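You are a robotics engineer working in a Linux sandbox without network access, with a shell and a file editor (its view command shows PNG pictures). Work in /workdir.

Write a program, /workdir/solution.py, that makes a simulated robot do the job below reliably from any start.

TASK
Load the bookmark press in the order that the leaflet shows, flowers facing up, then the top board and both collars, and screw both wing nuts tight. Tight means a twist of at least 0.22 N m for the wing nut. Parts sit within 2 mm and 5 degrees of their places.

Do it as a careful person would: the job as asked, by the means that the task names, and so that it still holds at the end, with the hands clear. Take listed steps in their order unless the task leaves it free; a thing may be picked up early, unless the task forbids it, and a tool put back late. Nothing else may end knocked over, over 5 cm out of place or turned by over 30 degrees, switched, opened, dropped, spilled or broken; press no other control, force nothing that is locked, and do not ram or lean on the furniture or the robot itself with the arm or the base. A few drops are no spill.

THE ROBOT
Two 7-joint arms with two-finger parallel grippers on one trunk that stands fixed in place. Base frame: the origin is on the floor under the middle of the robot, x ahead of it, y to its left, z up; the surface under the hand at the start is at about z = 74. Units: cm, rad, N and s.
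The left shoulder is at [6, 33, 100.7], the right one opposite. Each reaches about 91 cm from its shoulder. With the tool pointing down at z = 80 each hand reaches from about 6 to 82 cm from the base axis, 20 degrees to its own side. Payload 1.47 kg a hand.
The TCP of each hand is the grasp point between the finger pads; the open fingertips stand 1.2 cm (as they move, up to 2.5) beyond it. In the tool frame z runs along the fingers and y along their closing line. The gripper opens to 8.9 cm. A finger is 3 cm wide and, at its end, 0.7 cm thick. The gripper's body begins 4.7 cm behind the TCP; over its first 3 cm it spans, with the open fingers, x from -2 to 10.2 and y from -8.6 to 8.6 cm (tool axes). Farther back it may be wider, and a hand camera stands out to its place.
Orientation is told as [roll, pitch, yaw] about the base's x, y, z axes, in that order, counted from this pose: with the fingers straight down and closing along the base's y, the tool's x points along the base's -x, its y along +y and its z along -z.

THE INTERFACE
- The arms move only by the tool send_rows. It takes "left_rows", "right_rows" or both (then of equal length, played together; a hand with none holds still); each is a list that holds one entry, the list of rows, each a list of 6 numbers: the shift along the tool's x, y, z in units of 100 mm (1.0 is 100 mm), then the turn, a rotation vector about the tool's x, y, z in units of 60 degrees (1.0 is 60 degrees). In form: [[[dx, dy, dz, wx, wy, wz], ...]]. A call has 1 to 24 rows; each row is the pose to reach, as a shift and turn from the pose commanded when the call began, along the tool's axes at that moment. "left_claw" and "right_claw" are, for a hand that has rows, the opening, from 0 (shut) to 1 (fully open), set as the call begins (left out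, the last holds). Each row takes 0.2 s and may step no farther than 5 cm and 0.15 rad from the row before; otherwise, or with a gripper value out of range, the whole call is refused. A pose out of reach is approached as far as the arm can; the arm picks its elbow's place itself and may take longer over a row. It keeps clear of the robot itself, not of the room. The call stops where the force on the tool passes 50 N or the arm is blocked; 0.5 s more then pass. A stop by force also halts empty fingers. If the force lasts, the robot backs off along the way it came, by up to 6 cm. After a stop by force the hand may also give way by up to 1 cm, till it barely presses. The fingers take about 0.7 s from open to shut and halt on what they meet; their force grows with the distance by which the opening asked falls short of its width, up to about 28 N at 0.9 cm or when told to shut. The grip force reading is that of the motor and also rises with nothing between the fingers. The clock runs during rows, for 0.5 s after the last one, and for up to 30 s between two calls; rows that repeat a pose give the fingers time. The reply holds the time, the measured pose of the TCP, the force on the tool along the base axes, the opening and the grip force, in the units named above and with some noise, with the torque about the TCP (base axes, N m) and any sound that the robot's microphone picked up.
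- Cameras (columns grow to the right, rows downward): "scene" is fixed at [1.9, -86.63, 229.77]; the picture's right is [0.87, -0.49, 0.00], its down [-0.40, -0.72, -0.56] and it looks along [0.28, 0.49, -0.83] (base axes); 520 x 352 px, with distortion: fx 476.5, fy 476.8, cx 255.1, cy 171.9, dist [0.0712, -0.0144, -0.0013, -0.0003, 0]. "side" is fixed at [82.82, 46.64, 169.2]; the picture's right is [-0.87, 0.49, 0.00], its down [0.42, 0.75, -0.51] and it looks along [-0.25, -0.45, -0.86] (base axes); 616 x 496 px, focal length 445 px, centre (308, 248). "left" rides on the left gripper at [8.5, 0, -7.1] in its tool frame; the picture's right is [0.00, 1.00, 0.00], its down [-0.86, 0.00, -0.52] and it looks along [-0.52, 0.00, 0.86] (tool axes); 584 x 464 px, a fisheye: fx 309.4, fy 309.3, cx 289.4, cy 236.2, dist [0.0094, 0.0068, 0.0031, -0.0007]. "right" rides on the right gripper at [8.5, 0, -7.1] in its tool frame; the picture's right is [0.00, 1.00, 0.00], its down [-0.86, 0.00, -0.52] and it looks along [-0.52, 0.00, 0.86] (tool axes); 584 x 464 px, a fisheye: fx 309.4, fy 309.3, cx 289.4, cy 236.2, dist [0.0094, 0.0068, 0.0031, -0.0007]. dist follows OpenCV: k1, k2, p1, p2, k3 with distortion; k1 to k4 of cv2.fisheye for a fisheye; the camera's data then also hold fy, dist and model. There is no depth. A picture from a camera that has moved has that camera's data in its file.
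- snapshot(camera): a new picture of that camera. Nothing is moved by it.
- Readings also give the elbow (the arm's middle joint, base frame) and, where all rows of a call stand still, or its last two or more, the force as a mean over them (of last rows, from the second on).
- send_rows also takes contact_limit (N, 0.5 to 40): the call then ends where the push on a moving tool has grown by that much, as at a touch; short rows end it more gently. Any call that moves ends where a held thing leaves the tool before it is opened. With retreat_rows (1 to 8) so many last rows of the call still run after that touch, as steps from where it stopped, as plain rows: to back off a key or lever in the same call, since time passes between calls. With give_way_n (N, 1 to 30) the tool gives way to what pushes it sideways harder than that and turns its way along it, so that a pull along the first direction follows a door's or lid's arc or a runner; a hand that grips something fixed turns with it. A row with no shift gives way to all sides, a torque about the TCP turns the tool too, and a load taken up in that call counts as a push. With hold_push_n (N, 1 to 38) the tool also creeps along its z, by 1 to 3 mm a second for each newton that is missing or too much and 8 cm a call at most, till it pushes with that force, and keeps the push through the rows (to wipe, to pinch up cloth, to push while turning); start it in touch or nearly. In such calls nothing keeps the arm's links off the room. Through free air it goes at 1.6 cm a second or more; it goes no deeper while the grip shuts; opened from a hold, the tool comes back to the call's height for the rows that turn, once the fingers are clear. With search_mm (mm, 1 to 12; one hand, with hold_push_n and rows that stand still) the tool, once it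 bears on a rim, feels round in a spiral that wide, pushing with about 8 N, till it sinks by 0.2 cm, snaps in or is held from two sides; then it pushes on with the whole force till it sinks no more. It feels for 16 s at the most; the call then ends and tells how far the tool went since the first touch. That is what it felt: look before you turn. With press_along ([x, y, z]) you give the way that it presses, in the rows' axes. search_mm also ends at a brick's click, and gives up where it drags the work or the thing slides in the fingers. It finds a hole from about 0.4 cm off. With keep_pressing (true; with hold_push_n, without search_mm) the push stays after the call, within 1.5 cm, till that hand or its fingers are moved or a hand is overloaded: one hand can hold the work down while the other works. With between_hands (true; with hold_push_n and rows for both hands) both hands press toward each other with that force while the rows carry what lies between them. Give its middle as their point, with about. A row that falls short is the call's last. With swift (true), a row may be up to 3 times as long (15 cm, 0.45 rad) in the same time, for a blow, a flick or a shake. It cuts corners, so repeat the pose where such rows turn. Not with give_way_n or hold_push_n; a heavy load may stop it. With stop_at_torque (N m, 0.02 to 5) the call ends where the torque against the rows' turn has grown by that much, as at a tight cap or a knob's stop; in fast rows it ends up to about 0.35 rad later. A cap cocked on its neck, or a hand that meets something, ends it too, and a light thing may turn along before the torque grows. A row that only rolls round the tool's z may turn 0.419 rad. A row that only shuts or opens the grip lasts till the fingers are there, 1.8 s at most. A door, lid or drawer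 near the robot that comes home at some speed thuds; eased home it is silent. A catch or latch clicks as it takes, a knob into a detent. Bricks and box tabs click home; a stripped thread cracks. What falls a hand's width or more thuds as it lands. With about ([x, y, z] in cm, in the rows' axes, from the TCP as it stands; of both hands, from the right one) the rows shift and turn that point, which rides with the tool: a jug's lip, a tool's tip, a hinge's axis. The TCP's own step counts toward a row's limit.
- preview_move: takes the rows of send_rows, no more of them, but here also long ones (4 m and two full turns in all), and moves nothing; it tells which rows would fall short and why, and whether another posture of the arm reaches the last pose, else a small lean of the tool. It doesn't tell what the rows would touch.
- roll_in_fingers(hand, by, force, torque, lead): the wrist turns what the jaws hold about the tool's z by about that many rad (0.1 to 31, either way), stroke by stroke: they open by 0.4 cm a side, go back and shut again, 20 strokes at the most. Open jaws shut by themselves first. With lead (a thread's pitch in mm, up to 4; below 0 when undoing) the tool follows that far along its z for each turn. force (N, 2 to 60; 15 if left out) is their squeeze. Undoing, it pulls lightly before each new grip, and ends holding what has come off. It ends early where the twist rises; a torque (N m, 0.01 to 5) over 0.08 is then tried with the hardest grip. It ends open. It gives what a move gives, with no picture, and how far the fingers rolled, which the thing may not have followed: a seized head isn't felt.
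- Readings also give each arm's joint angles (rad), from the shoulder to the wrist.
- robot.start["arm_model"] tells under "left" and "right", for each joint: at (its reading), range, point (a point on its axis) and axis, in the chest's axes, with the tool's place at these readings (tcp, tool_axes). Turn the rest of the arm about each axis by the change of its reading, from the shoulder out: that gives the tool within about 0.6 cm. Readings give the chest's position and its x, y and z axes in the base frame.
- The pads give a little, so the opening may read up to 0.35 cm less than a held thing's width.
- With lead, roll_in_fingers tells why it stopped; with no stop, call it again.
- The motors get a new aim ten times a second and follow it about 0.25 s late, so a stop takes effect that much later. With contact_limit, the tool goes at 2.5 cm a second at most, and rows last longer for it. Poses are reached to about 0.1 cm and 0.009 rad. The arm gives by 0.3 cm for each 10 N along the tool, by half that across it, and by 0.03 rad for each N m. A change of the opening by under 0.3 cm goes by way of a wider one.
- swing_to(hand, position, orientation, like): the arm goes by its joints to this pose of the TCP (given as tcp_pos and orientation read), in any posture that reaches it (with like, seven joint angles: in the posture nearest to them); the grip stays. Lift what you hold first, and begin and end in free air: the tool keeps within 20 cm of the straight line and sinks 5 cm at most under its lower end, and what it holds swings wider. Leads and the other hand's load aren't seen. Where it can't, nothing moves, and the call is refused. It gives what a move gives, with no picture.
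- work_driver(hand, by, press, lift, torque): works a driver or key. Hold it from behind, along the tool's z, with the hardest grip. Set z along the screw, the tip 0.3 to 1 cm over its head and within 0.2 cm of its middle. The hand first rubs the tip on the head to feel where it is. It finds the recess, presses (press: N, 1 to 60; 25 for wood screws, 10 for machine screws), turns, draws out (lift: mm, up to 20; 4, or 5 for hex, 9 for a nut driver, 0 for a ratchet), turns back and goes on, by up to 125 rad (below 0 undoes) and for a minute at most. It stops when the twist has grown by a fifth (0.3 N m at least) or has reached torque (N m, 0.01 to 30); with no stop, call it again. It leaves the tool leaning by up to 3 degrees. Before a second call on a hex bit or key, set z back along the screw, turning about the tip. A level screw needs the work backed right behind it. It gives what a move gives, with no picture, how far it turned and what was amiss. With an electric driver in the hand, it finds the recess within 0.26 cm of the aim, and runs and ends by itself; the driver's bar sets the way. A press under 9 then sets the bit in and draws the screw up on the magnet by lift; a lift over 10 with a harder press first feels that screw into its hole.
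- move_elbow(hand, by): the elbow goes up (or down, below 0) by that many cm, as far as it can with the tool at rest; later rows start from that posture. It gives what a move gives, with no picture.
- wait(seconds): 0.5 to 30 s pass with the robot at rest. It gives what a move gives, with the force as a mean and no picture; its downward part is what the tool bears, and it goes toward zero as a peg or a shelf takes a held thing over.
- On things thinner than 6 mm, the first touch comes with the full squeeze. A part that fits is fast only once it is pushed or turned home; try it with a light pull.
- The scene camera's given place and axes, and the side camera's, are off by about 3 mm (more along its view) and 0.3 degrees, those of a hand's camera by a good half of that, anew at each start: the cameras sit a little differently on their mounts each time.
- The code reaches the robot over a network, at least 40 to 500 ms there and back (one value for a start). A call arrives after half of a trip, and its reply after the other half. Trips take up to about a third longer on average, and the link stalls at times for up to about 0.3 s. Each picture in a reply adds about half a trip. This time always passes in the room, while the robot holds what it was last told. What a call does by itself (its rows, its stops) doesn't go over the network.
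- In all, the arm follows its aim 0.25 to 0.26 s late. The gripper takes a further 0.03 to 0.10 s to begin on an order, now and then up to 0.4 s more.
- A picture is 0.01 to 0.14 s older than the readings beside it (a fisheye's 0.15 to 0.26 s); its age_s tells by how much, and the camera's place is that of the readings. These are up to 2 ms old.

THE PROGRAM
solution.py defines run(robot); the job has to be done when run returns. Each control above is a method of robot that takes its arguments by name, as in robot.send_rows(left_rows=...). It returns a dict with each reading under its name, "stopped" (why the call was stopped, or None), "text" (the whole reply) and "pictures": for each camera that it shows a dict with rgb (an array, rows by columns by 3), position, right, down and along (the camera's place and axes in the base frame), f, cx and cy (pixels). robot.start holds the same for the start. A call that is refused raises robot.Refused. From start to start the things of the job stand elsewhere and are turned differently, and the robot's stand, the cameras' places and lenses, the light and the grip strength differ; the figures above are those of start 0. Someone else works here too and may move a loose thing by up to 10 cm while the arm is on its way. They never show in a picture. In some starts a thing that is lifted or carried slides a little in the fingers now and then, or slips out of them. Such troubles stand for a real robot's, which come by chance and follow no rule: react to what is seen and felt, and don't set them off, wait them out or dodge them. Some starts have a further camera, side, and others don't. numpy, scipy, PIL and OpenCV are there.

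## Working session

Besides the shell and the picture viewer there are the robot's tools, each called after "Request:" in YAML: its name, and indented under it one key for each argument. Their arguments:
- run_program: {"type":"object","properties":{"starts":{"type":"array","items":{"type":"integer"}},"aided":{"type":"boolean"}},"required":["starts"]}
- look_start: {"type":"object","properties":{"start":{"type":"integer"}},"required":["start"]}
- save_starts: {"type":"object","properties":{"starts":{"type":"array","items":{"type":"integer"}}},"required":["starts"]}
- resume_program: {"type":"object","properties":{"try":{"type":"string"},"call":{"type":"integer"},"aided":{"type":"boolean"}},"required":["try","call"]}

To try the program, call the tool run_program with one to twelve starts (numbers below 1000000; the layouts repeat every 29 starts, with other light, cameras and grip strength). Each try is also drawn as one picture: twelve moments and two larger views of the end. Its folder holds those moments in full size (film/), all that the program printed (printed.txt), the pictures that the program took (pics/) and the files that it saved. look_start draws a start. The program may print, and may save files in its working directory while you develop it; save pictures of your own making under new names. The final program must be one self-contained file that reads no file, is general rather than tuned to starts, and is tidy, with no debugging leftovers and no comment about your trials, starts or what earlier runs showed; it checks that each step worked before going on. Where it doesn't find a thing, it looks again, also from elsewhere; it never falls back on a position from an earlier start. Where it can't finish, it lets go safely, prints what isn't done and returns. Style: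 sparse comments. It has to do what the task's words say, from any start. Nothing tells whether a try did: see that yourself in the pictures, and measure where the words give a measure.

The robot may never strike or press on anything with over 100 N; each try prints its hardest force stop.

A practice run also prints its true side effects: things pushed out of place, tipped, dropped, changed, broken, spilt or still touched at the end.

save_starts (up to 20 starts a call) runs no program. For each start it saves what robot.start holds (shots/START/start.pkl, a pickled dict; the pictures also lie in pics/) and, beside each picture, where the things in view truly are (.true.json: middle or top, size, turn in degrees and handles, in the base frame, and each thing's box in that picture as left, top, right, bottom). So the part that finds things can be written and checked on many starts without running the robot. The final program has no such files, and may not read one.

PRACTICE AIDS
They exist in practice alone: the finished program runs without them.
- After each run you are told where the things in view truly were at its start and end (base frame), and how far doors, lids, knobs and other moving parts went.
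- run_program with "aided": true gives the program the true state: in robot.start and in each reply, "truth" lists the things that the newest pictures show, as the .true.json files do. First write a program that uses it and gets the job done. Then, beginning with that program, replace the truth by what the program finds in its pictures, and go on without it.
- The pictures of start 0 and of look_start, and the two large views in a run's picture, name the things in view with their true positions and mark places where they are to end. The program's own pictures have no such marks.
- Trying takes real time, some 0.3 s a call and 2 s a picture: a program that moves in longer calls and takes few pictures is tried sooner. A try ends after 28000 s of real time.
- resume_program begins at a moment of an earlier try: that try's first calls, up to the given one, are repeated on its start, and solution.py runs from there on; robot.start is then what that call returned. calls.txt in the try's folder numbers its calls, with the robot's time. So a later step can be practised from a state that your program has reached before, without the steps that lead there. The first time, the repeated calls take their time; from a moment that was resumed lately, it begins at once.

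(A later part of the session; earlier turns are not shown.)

```bash
cd /workdir; for s in 57 69 75; do echo == $s; grep -E "TIGHT|lidyaw|LIMIT|TEXT|STROKE" runs/015_start$s/log.txt | cut -c1-170 | awk 'NR>0' | grep -vE "STROKE [1-9] " | head -150 > /tmp/t$s; wc -l /tmp/t$s; done; grep -E "TIGHT|lidyaw|LIMIT|TEXT|STROKE" runs/015_start75/log.txt | sed -e 's/{.*//' | cut -c1-140 | head -170
```

```text
== 57
150 /tmp/t57
== 69
125 /tmp/t69
== 75
108 /tmp/t75
[220] LIMIT 0.350
[223]   lidyaw 138.145 [62.122  8.452 78.297] 
[226] STROKE 0 turned 3.138 z 80.946 by hand 81.198 None
[229]   lidyaw 138.398 [62.188  8.462 78.315] 
[232] STROKE 1 turned 3.134 z 80.897 by hand 81.180 None
[235]   lidyaw 137.543 [62.147  8.371 78.308] 
[238] STROKE 2 turned 3.136 z 80.848 by hand 81.128 None
[241]   lidyaw 137.849 [62.191  8.506 78.308] 
[244] STROKE 3 turned 3.137 z 80.799 by hand 80.977 None
[247]   lidyaw 137.456 [62.168  8.281 78.305] 
[250] STROKE 4 turned 3.138 z 80.751 by hand 81.066 None
[253]   lidyaw 137.732 [62.208  8.142 78.311] 
[256] STROKE 5 turned 3.134 z 80.702 by hand 80.927 None
[259]   lidyaw 138.473 [62.335  8.094 78.307] 
[262] STROKE 6 turned 3.137 z 80.653 by hand 80.838 None
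[265]   lidyaw 137.948 [62.482  8.015 78.309] 
[268] STROKE 7 turned 3.140 z 80.604 by hand 80.757 None
[271]   lidyaw 137.409 [62.414  7.913 78.307] 
[274] STROKE 8 turned 3.143 z 80.555 by hand 80.808 None
[277]   lidyaw 138.951 [62.532  8.071 78.31 ] 
[280] STROKE 9 turned 3.143 z 80.506 by hand 80.827 None
[283]   lidyaw 138.300 [62.481  8.01  78.31 ] 
[287] TIGHT 0 total 0.248 T [0.08 0.29 0.03] [-13.5   4.4  25.7] z 80.503 by hand 80.518 op 0.340
[289] TIGHT 1 total 0.497 T [0.16 0.19 0.02] [-11.8   3.4  25.1] z 80.499 by hand 80.508 op 0.340
[291] TIGHT 2 total 0.745 T [0.1  0.21 0.  ] [-11.6   3.8  26.2] z 80.495 by hand 80.498 op 0.340
[293] TIGHT 3 total 0.997 T [0.1  0.22 0.04] [-9.5  4.4 24.7] z 80.491 by hand 80.498 op 0.340
[295] TIGHT 4 total 1.252 T [0.   0.26 0.02] [-9.3  2.8 24.9] z 80.487 by hand 80.488 op 0.340
[297] TIGHT 5 total 1.496 T [0.08 0.23 0.05] [-10.4   3.8  25.2] z 80.483 by hand 80.488 op 0.340
[299] TIGHT 6 total 1.749 T [0.1  0.22 0.01] [-8.8  4.1 24.9] z 80.479 by hand 80.478 op 0.340
[301] TIGHT 7 total 1.995 T [0.06 0.21 0.04] [-8.7  2.6 25.7] z 80.475 by hand 80.478 op 0.340
[303] TIGHT 8 total 2.248 T [0.08 0.24 0.06] [-6.9  3.4 24. ] z 80.471 by hand 80.478 op 0.340
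[305] TIGHT 9 total 2.498 T [0.07 0.23 0.02] [-6.8  1.8 23.9] z 80.467 by hand 80.468 op 0.340
[307] TIGHT 10 total 2.745 T [0.11 0.26 0.07] [-7.8  2.1 25.8] z 80.463 by hand 80.468 op 0.340
[309] TIGHT 11 total 2.997 T [0.08 0.24 0.04] [-6.6  2.8 26.8] z 80.459 by hand 80.468 op 0.340
[311] TIGHT 12 total 3.250 T [-0.09  0.27  0.02] [-6.7  1.8 24.7] z 80.455 by hand 80.458 op 0.340
[313] TIGHT 13 total 3.499 T [0.07 0.3  0.05] [-7.7  1.9 26.9] z 80.451 by hand 80.458 op 0.340
[315] TIGHT 14 total 3.747 T [0.03 0.26 0.09] [-6.9  2.5 25.2] z 80.447 by hand 80.458 op 0.340
[318]   lidyaw 137.361 [62.548  7.957 78.309] 
[322] TIGHT 15 total 3.984 T [0.12 0.15 0.22] [-10.8   3.5  23.8] z 80.443 by hand 80.442 op 0.440
[323]   lidyaw 136.959 [62.488  7.922 78.31 ] 
[325] TIGHT 16 total 4.043 T [0.12 0.12 0.23] [-9.6  3.4 25.6] z 80.442 by hand 80.442 op 0.440
[326]   lidyaw 136.852 [62.505  7.947 78.31 ] 
[328] TIGHT 17 total 4.105 T [0.08 0.17 0.19] [-10.7   2.7  26.6] z 80.441 by hand 80.442 op 0.440
[329]   lidyaw 136.895 [62.513  7.912 78.311] 
[331] TIGHT 18 total 4.164 T [0.08 0.13 0.21] [-7.2  3.  23.8] z 80.441 by hand 80.442 op 0.440
[332]   lidyaw 136.881 [62.532  7.874 78.311] 
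[334] TIGHT 19 total 4.224 T [0.13 0.18 0.23] [-8.5  3.1 25.4] z 80.440 by hand 80.442 op 0.440
[335]   lidyaw 136.835 [62.531  7.891 78.311] 
[337] TIGHT 20 total 4.285 T [0.11 0.21 0.23] [-8.8  2.3 25.8] z 80.439 by hand 80.442 op 0.440
[338]   lidyaw 136.782 [62.543  7.865 78.312] 
[340] TIGHT 21 total 4.339 T [0.09 0.19 0.27] [-8.9  4.  26.2] z 80.438 by hand 80.442 op 0.440
[341]   lidyaw 136.761 [62.591  7.856 78.313] 
[343] TIGHT 22 total 4.405 T [0.08 0.2  0.35] [-8.7  3.2 25.7] z 80.437 by hand 80.432 op 0.440
[344]   lidyaw 136.735 [62.547  7.874 78.314] 
[346] TIGHT 23 total 4.457 T [0.13 0.19 0.32] [-7.9  2.1 24.2] z 80.436 by hand 80.442 op 0.440
[347]   lidyaw 136.619 [62.584  7.821 78.314] 
[349] TIGHT 24 total 4.519 T [0.03 0.17 0.39] [-8.   1.9 24.5] z 80.435 by hand 80.442 op 0.440
[350]   lidyaw 136.522 [62.58   7.854 78.314] 
[370] LIMIT 0.500
[373]   lidyaw 136.703 [62.399  7.763 78.308] 
[376] STROKE 0 turned 3.141 z 80.925 by hand 81.176 None
[379]   lidyaw 136.793 [62.432  7.76  78.31 ] 
[382] STROKE 1 turned 3.137 z 80.876 by hand 81.068 None
[385]   lidyaw 136.761 [62.445  7.704 78.309] 
[388] STROKE 2 turned 3.132 z 80.827 by hand 81.047 None
[391]   lidyaw 137.054 [62.466  7.553 78.307] 
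[394] STROKE 3 turned 3.140 z 80.778 by hand 80.948 None
[397]   lidyaw 135.654 [62.745  7.86  78.296] 
[400] STROKE 4 turned 3.145 z 80.728 by hand 80.928 None
[403]   lidyaw 136.324 [63.076  7.973 78.3  ] 
[406] STROKE 5 turned 3.145 z 80.679 by hand 80.897 None
[409]   lidyaw 135.715 [62.9    7.739 78.304] 
[412] STROKE 6 turned 3.141 z 80.630 by hand 80.767 None
[415]   lidyaw 135.200 [62.917  7.703 78.306] 
[418] STROKE 7 turned 3.136 z 80.580 by hand 80.748 None
[421]   lidyaw 135.221 [63.08   7.636 78.309] 
[424] STROKE 8 turned 3.137 z 80.531 by hand 80.696 None
[427]   lidyaw 134.882 [63.279  7.508 78.308] 
[430] STROKE 9 turned 3.140 z 80.482 by hand 80.596 None
[433]   lidyaw 132.385 [63.392  7.996 78.309] 
[437] TIGHT 0 total 0.248 T [0.13 0.31 0.03] [-10.7   7.2  24.9] z 80.478 by hand 80.497 op 0.360
[439] TIGHT 1 total 0.496 T [0.1  0.28 0.  ] [-7.5  3.7 23. ] z 80.475 by hand 80.487 op 0.360
[441] TIGHT 2 total 0.749 T [ 0.19  0.14 -0.01] [-9.5  4.7 25.4] z 80.471 by hand 80.487 op 0.360
[443] TIGHT 3 total 1.000 T [0.09 0.22 0.01] [-9.6  5.2 25.2] z 80.467 by hand 80.477 op 0.360
[445] TIGHT 4 total 1.243 T [0.1  0.11 0.  ] [-9.9  4.7 24.3] z 80.463 by hand 80.487 op 0.360
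[447] TIGHT 5 total 1.492 T [0.13 0.22 0.04] [-7.7  3.1 25.8] z 80.459 by hand 80.477 op 0.360
[449] TIGHT 6 total 1.744 T [0.14 0.19 0.02] [-6.4  4.  25.1] z 80.455 by hand 80.477 op 0.360
[451] TIGHT 7 total 1.990 T [0.04 0.19 0.  ] [-8.7  4.4 25.7] z 80.451 by hand 80.487 op 0.360
[453] TIGHT 8 total 2.246 T [0.   0.19 0.06] [-4.8  4.5 23.3] z 80.447 by hand 80.487 op 0.360
[455] TIGHT 9 total 2.492 T [-0.06  0.2   0.03] [-5.   3.4 24.1] z 80.443 by hand 80.487 op 0.360
[457] TIGHT 10 total 2.745 T [-0.01  0.26  0.05] [-4.8  3.  25.6] z 80.439 by hand 80.477 op 0.360
[459] TIGHT 11 total 2.993 T [0.   0.25 0.01] [-3.5  1.6 23.5] z 80.435 by hand 80.477 op 0.360
[461] TIGHT 12 total 3.245 T [0.04 0.29 0.06] [-4.   2.1 25.1] z 80.431 by hand 80.477 op 0.360
[463] TIGHT 13 total 3.491 T [0.06 0.26 0.03] [-3.   1.  25.7] z 80.427 by hand 80.467 op 0.360
[466]   lidyaw 137.957 [63.015  7.395 78.301] 
[470] TIGHT 14 total 3.739 T [0.2  0.21 0.07] [-11.    5.6  24.8] z 80.423 by hand 80.456 op 0.370
[472] TIGHT 15 total 3.985 T [0.14 0.3  0.06] [-10.4   4.   25.4] z 80.419 by hand 80.456 op 0.370
[474] TIGHT 16 total 4.231 T [0.1  0.32 0.11] [-7.4  4.5 25.1] z 80.415 by hand 80.436 op 0.370
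[475]   lidyaw 136.718 [63.288  7.233 78.3  ] 
[477] TIGHT 17 total 4.290 T [0.16 0.12 0.07] [-8.9  5.6 25.1] z 80.414 by hand 80.440 op 0.320
[479] TIGHT 18 total 4.538 T [0.11 0.14 0.14] [-7.2  5.2 24.5] z 80.410 by hand 80.466 op 0.380
[480]   lidyaw 135.923 [63.144  7.682 78.3  ] 
[482] TIGHT 19 total 4.601 T [0.1  0.13 0.12] [-6.6  4.  24.3] z 80.409 by hand 80.446 op 0.380
[483]   lidyaw 137.937 [62.885  7.582 78.3  ] 
[485] TIGHT 20 total 4.659 T [0.1  0.2  0.27] [-3.6  3.  24.6] z 80.408 by hand 80.446 op 0.380
[486]   lidyaw 138.480 [62.792  7.508 78.3  ] 
[488] TIGHT 21 total 4.715 T [0.09 0.2  0.22] [-3.8  4.3 26. ] z 80.407 by hand 80.446 op 0.380
[489]   lidyaw 139.156 [62.696  7.394 78.301] 
[491] TIGHT 22 total 4.776 T [0.1  0.27 0.3 ] [-3.1  2.8 24.2] z 80.406 by hand 80.446 op 0.380
[492]   lidyaw 137.886 [62.9    7.563 78.301] 
[494] TIGHT 23 total 4.835 T [0.11 0.27 0.3 ] [-2.9  3.3 24.9] z 80.405 by hand 80.446 op 0.380
[495]   lidyaw 139.739 [62.727  7.38  78.299] 
[497] TIGHT 24 total 4.894 T [0.14 0.27 0.33] [-2.9  2.7 26.6] z 80.405 by hand 80.446 op 0.380
[498]   lidyaw 140.334 [62.715  7.304 78.3  ] 
[500] TIGHT 25 total 4.957 T [0.04 0.22 0.31] [-4.8  3.2 24.9] z 80.404 by hand 80.446 op 0.380
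[501]   lidyaw 139.791 [62.818  7.398 78.3  ] 
[503] TIGHT 26 total 5.015 T [0.05 0.18 0.3 ] [-2.7  3.1 24.1] z 80.403 by hand 80.446 op 0.380
[504]   lidyaw 139.260 [62.727  7.314 78.3  ] 
[506] TIGHT 27 total 5.072 T [0.05 0.14 0.39] [-1.4  1.9 23.8] z 80.402 by hand 80.446 op 0.380
[507]   lidyaw 137.789 [62.9    7.547 78.3  ] 
[509] TIGHT 28 total 5.128 T [0.09 0.21 0.4 ] [-1.3  2.3 26.1] z 80.401 by hand 80.445 op 0.400
[510]   lidyaw 138.534 [62.855  7.393 78.3  ] 
[512] TIGHT 29 total 5.191 T [0.1  0.19 0.4 ] [ 2.4  0.5 23.5] z 80.400 by hand 80.446 op 0.380
[513]   lidyaw 135.640 [63.176  7.771 78.3  ] 
[515] TIGHT 30 total 5.245 T [0.1  0.19 0.54] [ 1.9  1.  24.3] z 80.399 by hand 80.443 op 0.430
[516]   lidyaw 136.044 [63.172  7.677 78.3  ] 
```

```bash
cd /workdir; for s in 57 69; do echo == $s; grep -E "TIGHT|lidyaw|LIMIT|TEXT|STROKE" runs/015_start$s/log.txt | sed -e 's/{.*//' -e 's/by hand//' -e 's/total//' | cut -c1-120 | awk '/TIGHT/{split($0,a,"[][]"); n=split(a[4],t," "); if (t[3]>0.085 || $3%5==0) print; next} /STROKE/{next} {print $1,$3,$4,$5}' | head -130; done; tail -30 runs/015_start75/log.txt | cut -c1-200
```

```text
== 57
[230] 0.350  
[233] 109.327 [61.408 3.402
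[239] 109.794 [61.626 3.525
[245] 109.163 [61.561 3.615
[251] 109.626 [61.684 3.795
[257] 108.963 [61.534 3.775
[263] 109.020 [61.427 3.83
[269] 109.262 [61.501 3.842
[275] 108.794 [61.364 3.654
[281] 109.268 [61.768 3.55
[287] 108.559 [61.255 3.619
[293] 110.273 [61.576 3.418
[297] TIGHT 0  0.248 T [0.2  0.25 0.03] [-11.1   4.9  24.6] z 80.508  80.518 op 0.350
[307] TIGHT 5  1.492 T [0.09 0.16 0.05] [-11.    7.5  23.8] z 80.488  80.468 op 0.350
[317] TIGHT 10  2.743 T [-0.04  0.23  0.01] [-5.4  8.4 24.6] z 80.469  80.468 op 0.350
[328] 109.158 [61.807 3.288
[332] TIGHT 15  3.985 T [0.18 0.12 0.18] [-10.1   4.9  24.6] z 80.449  80.457 op 0.360
[333] 108.661 [61.658 3.466
[335] TIGHT 16  4.042 T [0.2  0.19 0.2 ] [-11.4   4.9  26.3] z 80.448  80.456 op 0.370
[336] 108.570 [61.75 3.452
[338] TIGHT 17  4.103 T [0.16 0.14 0.23] [-8.2  5.7 24.4] z 80.447  80.475 op 0.400
[339] 108.558 [61.632 3.669
[341] TIGHT 18  4.161 T [0.12 0.17 0.23] [-8.8  4.8 24.2] z 80.446  80.465 op 0.400
[342] 108.420 [61.708 3.558
[344] TIGHT 19  4.220 T [0.09 0.16 0.3 ] [-9.1  4.  24.1] z 80.445  80.465 op 0.400
[345] 108.384 [61.751 3.425
[347] TIGHT 20  4.281 T [0.11 0.15 0.28] [-9.8  5.2 24.5] z 80.444  80.445 op 0.400
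[348] 108.289 [61.768 3.411
[350] TIGHT 21  4.339 T [0.12 0.18 0.28] [-9.4  5.2 25.7] z 80.443  80.445 op 0.400
[351] 108.250 [61.808 3.405
[353] TIGHT 22  4.396 T [0.14 0.17 0.38] [-7.7  6.5 25.9] z 80.442  80.445 op 0.400
[354] 108.223 [61.788 3.402
[390] 0.700  
[393] 108.096 [61.879 3.617
[399] 108.770 [62.069 3.615
[405] 109.322 [61.94 3.577
[411] 108.963 [62.009 3.781
[417] 109.063 [62.019 3.695
[423] 108.886 [62.1 3.722
[429] 108.836 [62.026 3.728
[435] 109.529 [61.924 3.831
[441] 109.613 [61.908 3.7
[447] 108.686 [62.027 3.626
[453] 109.110 [61.941 3.775
[457] TIGHT 0  0.246 T [-0.19  0.25  0.04] [-8.6 -4.9 23.4] z 80.490  80.518 op 0.340
[467] TIGHT 5  1.498 T [-0.04  0.15  0.01] [-6.6 -3.5 23.9] z 80.470  80.508 op 0.340
[477] TIGHT 10  2.747 T [-0.19  0.1   0.03] [-4.8 -3.4 22.7] z 80.451  80.468 op 0.340
[486] 107.544 [62.189 3.749
[490] TIGHT 14  3.739 T [-0.19  0.25  0.12] [-9.7 -7.4 25.9] z 80.435  80.488 op 0.350
[491] 109.178 [61.983 3.681
[493] TIGHT 15  3.802 T [-0.18  0.27  0.11] [-8.5 -6.1 25. ] z 80.434  80.478 op 0.350
[494] 109.132 [62. 3.709
[496] TIGHT 16  3.861 T [-0.2   0.29  0.14] [-9. -6. 25.] z 80.433  80.468 op 0.350
[497] 109.353 [62.029 3.709
[499] TIGHT 17  3.920 T [-0.16  0.25  0.17] [-7.8 -6.7 25. ] z 80.432  80.458 op 0.350
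[500] 109.188 [62.034 3.752
[502] TIGHT 18  3.976 T [-0.19  0.23  0.15] [-8.5 -6.7 25.2] z 80.431  80.448 op 0.350
[503] 109.168 [62.085 3.805
[505] TIGHT 19  4.036 T [-0.15  0.21  0.19] [-7.4 -5.9 26.3] z 80.430  80.445 op 0.400
[506] 109.117 [62.087 3.798
[508] TIGHT 20  4.095 T [-0.21  0.23  0.18] [-6.7 -7.  26.2] z 80.429  80.435 op 0.400
[509] 109.164 [62.136 3.794
[511] TIGHT 21  4.154 T [-0.18  0.23  0.25] [-6.9 -6.6 24.9] z 80.428  80.435 op 0.400
[512] 109.214 [62.122 3.809
[514] TIGHT 22  4.215 T [-0.18  0.23  0.22] [-7.6 -6.2 24.6] z 80.427  80.435 op 0.400
[515] 109.143 [62.122 3.848
[517] TIGHT 23  4.271 T [-0.22  0.22  0.28] [-4.5 -5.4 24.5] z 80.426  80.435 op 0.400
[518] 109.201 [62.16 3.829
[520] TIGHT 24  4.334 T [-0.19  0.21  0.28] [-4.2 -3.9 23.5] z 80.425  80.435 op 0.400
[521] 109.207 [62.149 3.84
[523] TIGHT 25  4.390 T [-0.18  0.28  0.3 ] [-4.1 -4.3 26. ] z 80.424  80.435 op 0.400
[524] 109.272 [62.142 3.812
[526] TIGHT 26  4.452 T [-0.05  0.11  0.32] [-5.4 -4.4 24. ] z 80.423  80.435 op 0.400
[527] 109.255 [62.171 3.856
[529] TIGHT 27  4.512 T [-0.18  0.22  0.41] [-3.9 -3.5 24.4] z 80.422  80.435 op 0.400
[530] 109.233 [62.196 3.816
[532] TIGHT 28  4.569 T [-0.21  0.24  0.34] [-4.2 -4.7 25.4] z 80.422  80.445 op 0.400
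[533] 109.149 [62.208 3.836
[535] TIGHT 29  4.630 T [-0.09  0.16  0.43] [-6.  -5.  26.2] z 80.421  80.445 op 0.400
[536] 109.137 [62.198 3.853
[538] TIGHT 30  4.688 T [-0.08  0.16  0.45] [-4.5 -5.  25.6] z 80.420  80.445 op 0.400
[539] 108.804 [62.388 3.516
[541] TIGHT 31  4.750 T [-0.2   0.25  0.48] [-4.9 -4.8 25.7] z 80.419  80.442 op 0.440
[542] 108.545 [62.493 3.425
[544] TIGHT 32  4.804 T [-0.11  0.16  0.5 ] [-5.3 -3.8 26.2] z 80.418  80.442 op 0.440
[545] 107.704 [62.452 4.008
[547] TIGHT 33  4.865 T [-0.11  0.19  0.52] [-3.4 -3.6 24. ] z 80.417  80.442 op 0.440
[548] 108.738 [61.93 3.8
[550] TIGHT 34  4.924 T [-0.11  0.18  0.53] [-2.9 -4.2 25.1] z 80.416  80.442 op 0.440
[551] 108.076 [61.883 3.805
[553] TIGHT 35  4.985 T [-0.12  0.19  0.6 ] [-2.8 -3.6 24.8] z 80.415  80.442 op 0.440
[554] 108.076 [61.856 3.775
[556] TIGHT 36  5.044 T [-0.11  0.18  0.63] [-2.6 -3.9 24.4] z 80.414  80.439 op 0.490
[557] 108.008 [61.914 3.637
[559] TIGHT 37  5.105 T [-0.11  0.22  0.58] [-2.4 -4.  25.3] z 80.413  80.439 op 0.490
[560] 108.527 [61.767 3.457
[562] TIGHT 38  5.163 T [-0.14  0.25  0.63] [-2.6 -3.4 25.6] z 80.412  80.448 op 0.500
[563] 108.167 [61.67 3.382
[565] TIGHT 39  5.222 T [-0.11  0.2   0.63] [-1.4 -2.8 24.1] z 80.411  80.448 op 0.500
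[566] 108.009 [61.746 3.602
[568] TIGHT 40  5.284 T [-0.16  0.17  0.61] [-2.3 -3.2 24.5] z 80.410  80.447 op 0.520
[569] 107.402 [61.878 3.609
[571] TIGHT 41  5.346 T [-0.14  0.02  0.57] [-1.2 -2.4 25. ] z 80.409  80.459 op 0.490
[572] 108.088 [61.918 3.605
[574] TIGHT 42  5.405 T [-0.13  0.04  0.62] [-0.9 -1.8 24.6] z 80.408  80.458 op 0.510
[575] 105.953 [62.095 3.685
[577] TIGHT 43  5.465 T [-0.04  0.23  0.59] [ 0.5 -1.5 25.3] z 80.407  80.458 op 0.510
[578] 109.318 [61.934 3.479
[580] TIGHT 44  5.528 T [-0.13  0.08  0.59] [ 0.9 -3.1 25.5] z 80.406  80.458 op 0.510
[581] 108.809 [61.989 3.358
[583] TIGHT 45  5.584 T [-0.13  0.1   0.61] [ 1.5 -2.3 24.7] z 80.405  80.448 op 0.510
[584] 107.186 [61.943 3.492
[586] TIGHT 46  5.644 T [-0.18  0.05  0.59] [ 1.3 -1.9 24.9] z 80.404  80.452 op 0.440
[587] 107.670 [61.879 3.319
[589] TIGHT 47  5.704 T [-0.13  0.13  0.63] [ 2.8 -2.3 24.4] z 80.404  80.458 op 0.500
[590] 102.959 [62.133 3.495
[592] TIGHT 48  5.763 T [-0.06  0.11  0.61] [ 2.5 -2.7 25.3] z 80.403  80.438 op 0.500
[593] 101.959 [62.498 3.534
[595] TIGHT 49  5.828 T [-0.14  0.12  0.68] [ 2.5 -3.  23.9] z 80.402  80.438 op 0.510
[596] 110.183 [61.671 3.595
[598] TIGHT 50  5.884 T [-0.22  0.02  0.64] [ 0.5 -4.2 25.4] z 80.401  80.436 op 0.530
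[599] 108.159 [61.638 3.698
[601] TIGHT 51  5.946 T [-0.25  0.05  0.64] [ 2.1 -5.5 24.5] z 80.400  80.438 op 0.500
[602] 105.552 [62.029 3.74
[604] TIGHT 52  6.008 T [-0.24  0.02  0.68] [ 2.2 -4.7 23.8] z 80.399  80.443 op 0.580
[605] 107.766 [61.71 3.497
[607] TIGHT 53  6.067 T [-0.3   0.03  0.62] [ 1.7 -4.9 25.9] z 80.398  80.443 op 0.580
[608] 105.844 [62.172 3.796
[610] TIGHT 54  6.124 T [-0.13  0.21  0.66] [ 1.6 -5.4 24.5] z 80.397  80.443 op 0.580
[611] 119.509 [60.908 3.398
== 69
[242] 0.350  
[245] 171.975 [ 48.327
[251] 172.448 [ 48.125
[257] 172.976 [ 48.07
[263] 173.343 [ 48.027
[269] 173.824 [ 47.993
[275] 174.323 [ 48.055
[281] 174.393 [ 47.971
[287] 174.454 [ 47.95
[293] 174.550 [ 47.945
[299] 174.536 [ 47.847
[305] 174.522 [ 47.843
[310] TIGHT 0  0.244 T [-0.11  0.28  0.06] [-10.4  -5.4  25.7] z 80.484  80.677 op 0.360
[315] 174.363 [ 47.718
[319] TIGHT 2  0.745 T [-0.11  0.26  0.21] [-10.9  -4.7  25. ] z 80.478  80.766 op 0.380
[320] 174.136 [ 47.739
[322] TIGHT 3  0.801 T [-0.06  0.2   0.24] [-8.8 -5.  24. ] z 80.477  80.747 op 0.360
[323] 174.057 [ 47.744
[325] TIGHT 4  0.857 T [-0.11  0.18  0.24] [-9.7 -4.  23.8] z 80.476  80.726 op 0.380
[326] 174.025 [ 47.766
[328] TIGHT 5  0.920 T [-0.07  0.17  0.27] [-8.5 -4.3 24.5] z 80.475  80.716 op 0.380
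[329] 173.936 [ 47.793
[331] TIGHT 6  0.981 T [-0.01  0.16  0.27] [-7.5 -3.6 23.3] z 80.474  80.686 op 0.380
[332] 173.836 [ 47.797
[334] TIGHT 7  1.040 T [-0.06  0.18  0.33] [-8.  -3.1 24.4] z 80.473  80.646 op 0.380
[335] 173.759 [ 47.841
[337] TIGHT 8  1.099 T [-0.08  0.17  0.37] [-6.9 -3.3 23.2] z 80.472  80.636 op 0.380
[338] 173.692 [ 47.828
[374] 0.700  
[377] 173.155 [ 47.834
[383] 170.788 [ 47.948
[389] 174.409 [ 47.951
[395] 173.590 [ 47.982
[401] 172.869 [ 47.997
[407] 172.345 [ 47.984
[413] 173.976 [ 47.953
[419] 173.927 [ 48.015
[425] 173.696 [ 47.949
[431] 172.837 [ 48.082
[437] 171.787 [ 48.1
[443] 172.324 [ 48.048
[447] TIGHT 0  0.249 T [-0.08  0.2   0.05] [-8.9 -4.8 24.5] z 80.471  80.679 op 0.330
[453] TIGHT 3  0.994 T [-0.06  0.2   0.12] [-7.5 -3.2 23.8] z 80.460  80.569 op 0.330
[454] 172.059 [ 48.218
[456] TIGHT 4  1.054 T [-0.08  0.14  0.12] [-6.3 -2.6 24.4] z 80.459  80.559 op 0.330
[457] 171.855 [ 48.32
[459] TIGHT 5  1.113 T [-0.07  0.17  0.1 ] [-7.7 -3.3 24.8] z 80.458  80.549 op 0.330
[460] 171.683 [ 48.308
[462] TIGHT 6  1.178 T [-0.08  0.19  0.14] [-7.7 -2.5 25.4] z 80.457  80.518 op 0.340
[463] 172.049 [ 48.292
[465] TIGHT 7  1.239 T [-0.07  0.13  0.13] [-7.1 -3.4 25. ] z 80.456  80.498 op 0.340
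[466] 172.529 [ 48.304
[468] TIGHT 8  1.293 T [-0.02  0.1   0.15] [-6.4 -1.5 23.5] z 80.455  80.477 op 0.360
[469] 176.345 [ 48.096
[471] TIGHT 9  1.349 T [-0.01  0.12  0.19] [-6.6 -2.4 24.2] z 80.454  80.487 op 0.360
[472] 175.310 [ 48.315
[474] TIGHT 10  1.413 T [-0.07  0.04  0.21] [-5.5 -1.5 25.3] z 80.453  80.478 op 0.350
[475] 178.455 [ 48.213
[477] TIGHT 11  1.474 T [-0.08  0.27  0.24] [-5.2 -1.6 24.7] z 80.452  80.474 op 0.410
[478] -179.191 [ 48.126
[480] TIGHT 12  1.530 T [-0.06  0.03  0.13] [-6.9 -2.2 24.6] z 80.451  80.464 op 0.410
[481] 179.788 [ 48.27
[483] TIGHT 13  1.593 T [-0.14  0.29  0.25] [-4.9 -1.  25.2] z 80.450  80.464 op 0.410
[484] 175.835 [ 48.293
[486] TIGHT 14  1.654 T [-0.08  0.05  0.25] [-4.7 -1.8 25.8] z 80.449  80.444 op 0.410
[487] 162.907 [ 48.614
[489] TIGHT 15  1.710 T [-0.08  0.06  0.24] [-5.2 -0.8 26. ] z 80.448  80.444 op 0.410
[490] 162.379 [ 48.616
[492] TIGHT 16  1.773 T [-0.1   0.    0.27] [-4.  -0.6 25.5] z 80.447  80.444 op 0.410
[493] 161.166 [ 48.676
[495] TIGHT 17  1.827 T [-0.09  0.25  0.31] [-4.1 -2.  26.3] z 80.446  80.444 op 0.410
[496] 161.219 [ 48.742
[498] TIGHT 18  1.893 T [-0.09  0.06  0.29] [-4.4 -0.9 25.1] z 80.445  80.464 op 0.410
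[499] 159.723 [ 48.812
[501] TIGHT 19  1.951 T [-0.1   0.07  0.39] [-2.3 -1.6 24.6] z 80.444  80.464 op 0.410
[502] 158.985 [ 48.829
[504] TIGHT 20  2.008 T [-0.1   0.03  0.39] [-2.1  0.1 25.1] z 80.443  80.454 op 0.410
[505] 158.498 [ 48.868
[507] TIGHT 21  2.068 T [-0.13 -0.03  0.42] [-4.2 -1.3 25.9] z 80.443  80.454 op 0.410
[508] 166.796 [ 48.222
[510] TIGHT 22  2.129 T [-0.14 -0.08  0.43] [-2.7 -0.3 25.2] z 80.442  80.454 op 0.410
[511] 176.869 [ 47.795
[513] TIGHT 23  2.186 T [0.   0.32 0.4 ] [ 0.6 -0.7 24.4] z 80.441  80.454 op 0.410
[514] -179.917 [ 47.859
[516] TIGHT 24  2.246 T [-0.07  0.22  0.4 ] [ 1.1 -0.7 23.3] z 80.440  80.443 op 0.420
[517] 173.969 [ 47.937
[519] TIGHT 25  2.305 T [-0.09  0.17  0.53] [-0.1  1.1 25.2] z 80.439  80.446 op 0.370
[520] 176.380 [ 47.93
[522] TIGHT 26  2.362 T [-0.05  0.26  0.6 ] [-0.5  0.2 26. ] z 80.438  80.445 op 0.400
[523] 175.151 [ 47.963
[525] TIGHT 27  2.427 T [-0.04  0.23  0.45] [ 2.9 -0.1 24.1] z 80.437  80.431 op 0.450
[526] 178.832 [ 47.975
[528] TIGHT 28  2.487 T [-0.16 -0.01  0.43] [ 4.4 -0.2 22.3] z 80.436  80.431 op 0.450
[529] 176.765 [ 47.992
[531] TIGHT 29  2.541 T [-0.06  0.33  0.6 ] [ 0.2 -0.9 27.4] z 80.435  80.431 op 0.450
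[532] 177.666 [ 47.926
[534] TIGHT 30  2.605 T [0.08 0.33 0.51] [ 3.4  0.  25. ] z 80.434  80.431 op 0.450
[535] 177.497 [ 48.071
[537] TIGHT 31  2.665 T [-0.25  0.    0.54] [ 4.9 -1.  24.3] z 80.433  80.431 op 0.450
[538] 173.256 [ 48.137
[540] TIGHT 32  2.721 T [0.05 0.35 0.55] [ 3.1 -1.  26.6] z 80.432  80.431 op 0.450
[541] 172.417 [ 48.126
[543] TIGHT 33  2.785 T [-0.21 -0.03  0.62] [ 3.7  0.1 23.9] z 80.431  80.431 op 0.450
[544] 172.325 [ 48.159
[546] TIGHT 34  2.837 T [-0.14  0.12  0.69] [ 5.1 -1.8 23. ] z 80.430  80.438 op 0.500
[547] 173.246 [ 48.066
[549] TIGHT 35  2.900 T [-0.05  0.14  0.67] [ 3.2  0.2 24.5] z 80.429  80.459 op 0.490
[550] 171.594 [ 48.05
[552] TIGHT 36  2.960 T [-0.21  0.03  0.61] [ 2.8 -0.9 25.5] z 80.428  80.459 op 0.480
[553] 174.132 [ 48.049
[555] TIGHT 37  3.019 T [-0.19  0.12  0.7 ] [ 4.1 -2.4 26.8] z 80.427  80.456 op 0.530
[556] 172.914 [ 48.117
[558] TIGHT 38  3.080 T [-0.21  0.05  0.66] [ 5.6 -1.8 23.8] z 80.426  80.436 op 0.530
[559] 172.116 [ 48.244
[561] TIGHT 39  3.143 T [-0.05  0.14  0.68] [ 7.4 -0.4 23.6] z 80.425  80.434 op 0.570
[562] 173.854 [ 48.04
[564] TIGHT 40  3.199 T [-0.3   0.09  0.73] [ 5.1 -2.1 25.4] z 80.425  80.432 op 0.590
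[565] 173.149 [ 48.055
[496]  mv l 2 [69.82  1.5  83.81] err [0.4  0.07 1.13] op 0.38 F [-4.6  3.5 26.2] Tz 0.48 sag 0.13 J7 -0.12 {hold_push_n:25} 
[497] TIGHT 24 total 4.894 T [0.14 0.27 0.33] [-2.9  2.7 26.6] z 80.405 by hand 80.446 op 0.380
[498]   lidyaw 140.334 [62.715  7.304 78.3  ] {0:0.300 1:0.143 2:0.333}
[499]  mv l 2 [69.85  1.48 83.81] err [0.43 0.05 1.2 ] op 0.38 F [-4.7  3.9 26.1] Tz 0.49 sag 0.13 J7 -0.18 {hold_push_n:25} 
[500] TIGHT 25 total 4.957 T [0.04 0.22 0.31] [-4.8  3.2 24.9] z 80.404 by hand 80.446 op 0.380
[501]   lidyaw 139.791 [62.818  7.398 78.3  ] {0:0.250 1:0.214 2:0.250}
[502]  mv l 2 [69.89  1.48 83.81] err [0.47 0.05 1.19] op 0.38 F [-1.7  3.1 22.7] Tz 0.52 sag 0.15 J7 -0.24 {hold_push_n:25} 
[503] TIGHT 26 total 5.015 T [0.05 0.18 0.3 ] [-2.7  3.1 24.1] z 80.403 by hand 80.446 op 0.380
[504]   lidyaw 139.260 [62.727  7.314 78.3  ] {1:0.214 2:0.111}
[505]  mv l 2 [69.92  1.46 83.81] err [0.5  0.03 1.  ] op 0.38 F [-0.5  2.4 23.2] Tz 0.64 sag 0.15 J7 -0.29 {hold_push_n:25} 
[506] TIGHT 27 total 5.072 T [0.05 0.14 0.39] [-1.4  1.9 23.8] z 80.402 by hand 80.446 op 0.380
[507]   lidyaw 137.789 [62.9    7.547 78.3  ] {1:0.286 2:0.111}
[508]  mv l 2 [69.93  1.46 83.81] err [0.51 0.03 1.02] op 0.46 F [-2.4  2.7 25. ] Tz 0.53 sag 0.18 J7 -0.35 {hold_push_n:25} 
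[509] TIGHT 28 total 5.128 T [0.09 0.21 0.4 ] [-1.3  2.3 26.1] z 80.401 by hand 80.445 op 0.400
[510]   lidyaw 138.534 [62.855  7.393 78.3  ] {1:0.286 2:0.100}
[511]  mv l 2 [70.    1.46 83.81] err [0.58 0.03 1.12] op 0.42 F [-0.5  1.8 22.9] Tz 0.52 sag 0.19 J7 -0.41 {hold_push_n:25} 
[512] TIGHT 29 total 5.191 T [0.1  0.19 0.4 ] [ 2.4  0.5 23.5] z 80.400 by hand 80.446 op 0.380
[513]   lidyaw 135.640 [63.176  7.771 78.3  ] {1:0.286 2:0.100}
[514]  mv l 2 [69.99  1.44 83.81] err [0.57 0.01 1.01] op 0.43 F [ 1.7  1.1 24.5] Tz 0.66 sag 0.16 J7 -0.46 {hold_push_n:25} 
[515] TIGHT 30 total 5.245 T [0.1  0.19 0.54] [ 1.9  1.  24.3] z 80.399 by hand 80.443 op 0.430
[516]   lidyaw 136.044 [63.172  7.677 78.3  ] {1:0.286 2:0.100}
[517]  mv l 7 [69.97  1.44 83.82] err [ 0.55  0.01 -0.04] op 0.39 F [ 4.3 -0.8 11. ] Tz 0.40 sag 0.21 J7 -0.47  
[518]  mv l 4 [69.91  1.49 83.82] err [ 0.49  0.06 -0.03] op 7.08 F [-0.3 -0.5  0.4] Tz 0.01 sag 0.19 J7 -0.46 {left_claw:0.790} 
[519]  mv l 7 [69.37  1.37 86.57] err [-0.09 -0.07 -1.25] op 7.08 F [0.2 0.4 0.5] Tz 0.00 sag 0.17 J7 -0.49  
[520]  mv l 8 [63.19  7.51 85.8 ] err [0.06 0.01 0.  ] op 8.91 F [ 0.5 -0.2  0. ] Tz -0.02 sag 0.10 J7 -0.28 {left_claw:1.000} 
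[521] lid board [ 0.009 -0.035  0.003] 0.002 {0:0.094 1:0.143 2:0.000 3:0.000 4:0.500 5:0.000} card
[521] DONE nut
[522]  mv l 4 [63.2   7.51 85.8 ] err [0.04 0.01 0.  ] op 8.91 F [-0.8  0.   0.9] Tz -0.02 sag 0.10 J7 -0.28 {left_claw:1.000} 
[523]  mv l 7 [63.22  7.53 89.76] err [ 0.06  0.03 -0.04] op 8.91 F [0.1 0.6 0.4] Tz 0.01 sag 0.09 J7 -0.28  
[524]  mv l 19 [ 26.95  45.91 101.94] err [-0.05 -0.09 -0.06] op 8.91 F [0.1 0.2 0.1] Tz 0.01 sag 0.23 J7 0.18 {left_claw:1.000} 
```

```bash
cd /workdir; cat dev/mont.py; ls runs/015_start75 | head -20; python dev/mont.py runs/015_start75 t75 466 475 480 486 492 498 504 510 516 cols=3 k=0.8
```

```text
"""mont.py run out callA callB ... [crop=x0,y0,x1,y1] [k=2] [cols=3]: montage of the pictures taken at these calls"""
import sys,glob,pickle,cv2,numpy as np
run=glob.glob(f'/workdir/runs/{sys.argv[1]}*')[0]; o=dict(a.split('=') for a in sys.argv[3:] if '=' in a); calls=[int(a) for a in sys.argv[3:] if '=' not in a]
L=pickle.load(open(run+'/looks.pkl','rb')); P=sorted(glob.glob(run+'/pics/*.png')); P=P[len(P)-len(L):]
ims=[]
for c in calls:
    i=int(np.argmin([abs(l[0]-c) for l in L])); im=cv2.imread(P[i])
    if 'crop' in o: x0,y0,x1,y1=map(int,o['crop'].split(',')); im=im[y0:y1,x0:x1]
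    k=float(o.get('k',1)); im=cv2.resize(im,None,fx=k,fy=k,interpolation=cv2.INTER_CUBIC); cv2.putText(im,str(L[i][0]),(4,16),0,.55,(0,0,255),2); ims.append(im)
n=int(o.get('cols',3))
while len(ims)%n: ims.append(0*ims[0])
cv2.imwrite(f'/workdir/view/{sys.argv[2]}.png',np.vstack([np.hstack(ims[i:i+n]) for i in range(0,len(ims),n)]))
calls.txt
d086_held.jpg
d119_held.jpg
d150_held.jpg
d521_lid.jpg
film
film.png
log.txt
looks.pkl
pics
printed.txt
solution.pyTraceback (most recent call last):
  File "/workdir/dev/mont.py", line 3, in <module>
    run=glob.glob(f'/workdir/runs/{sys.argv[1]}*')[0]; o=dict(a.split('=') for a in sys.argv[3:] if '=' in a); calls=[int(a) for a in sys.argv[3:] if '=' not in a]
        ~~~~~~~~~~~~~~~~~~~~~~~~~~~~~~~~~~~~~~~~~~^^^
IndexError: list index out of range
```

View /workdir/view/t75.png

```text
The path /workdir/view/t75.png does not exist. Please provide a valid path.
```

```bash
cd /workdir; python dev/mont.py 015_start75 t75 466 475 480 486 492 498 504 510 516 cols=3 k=0.8
```

```text
(no output)
```

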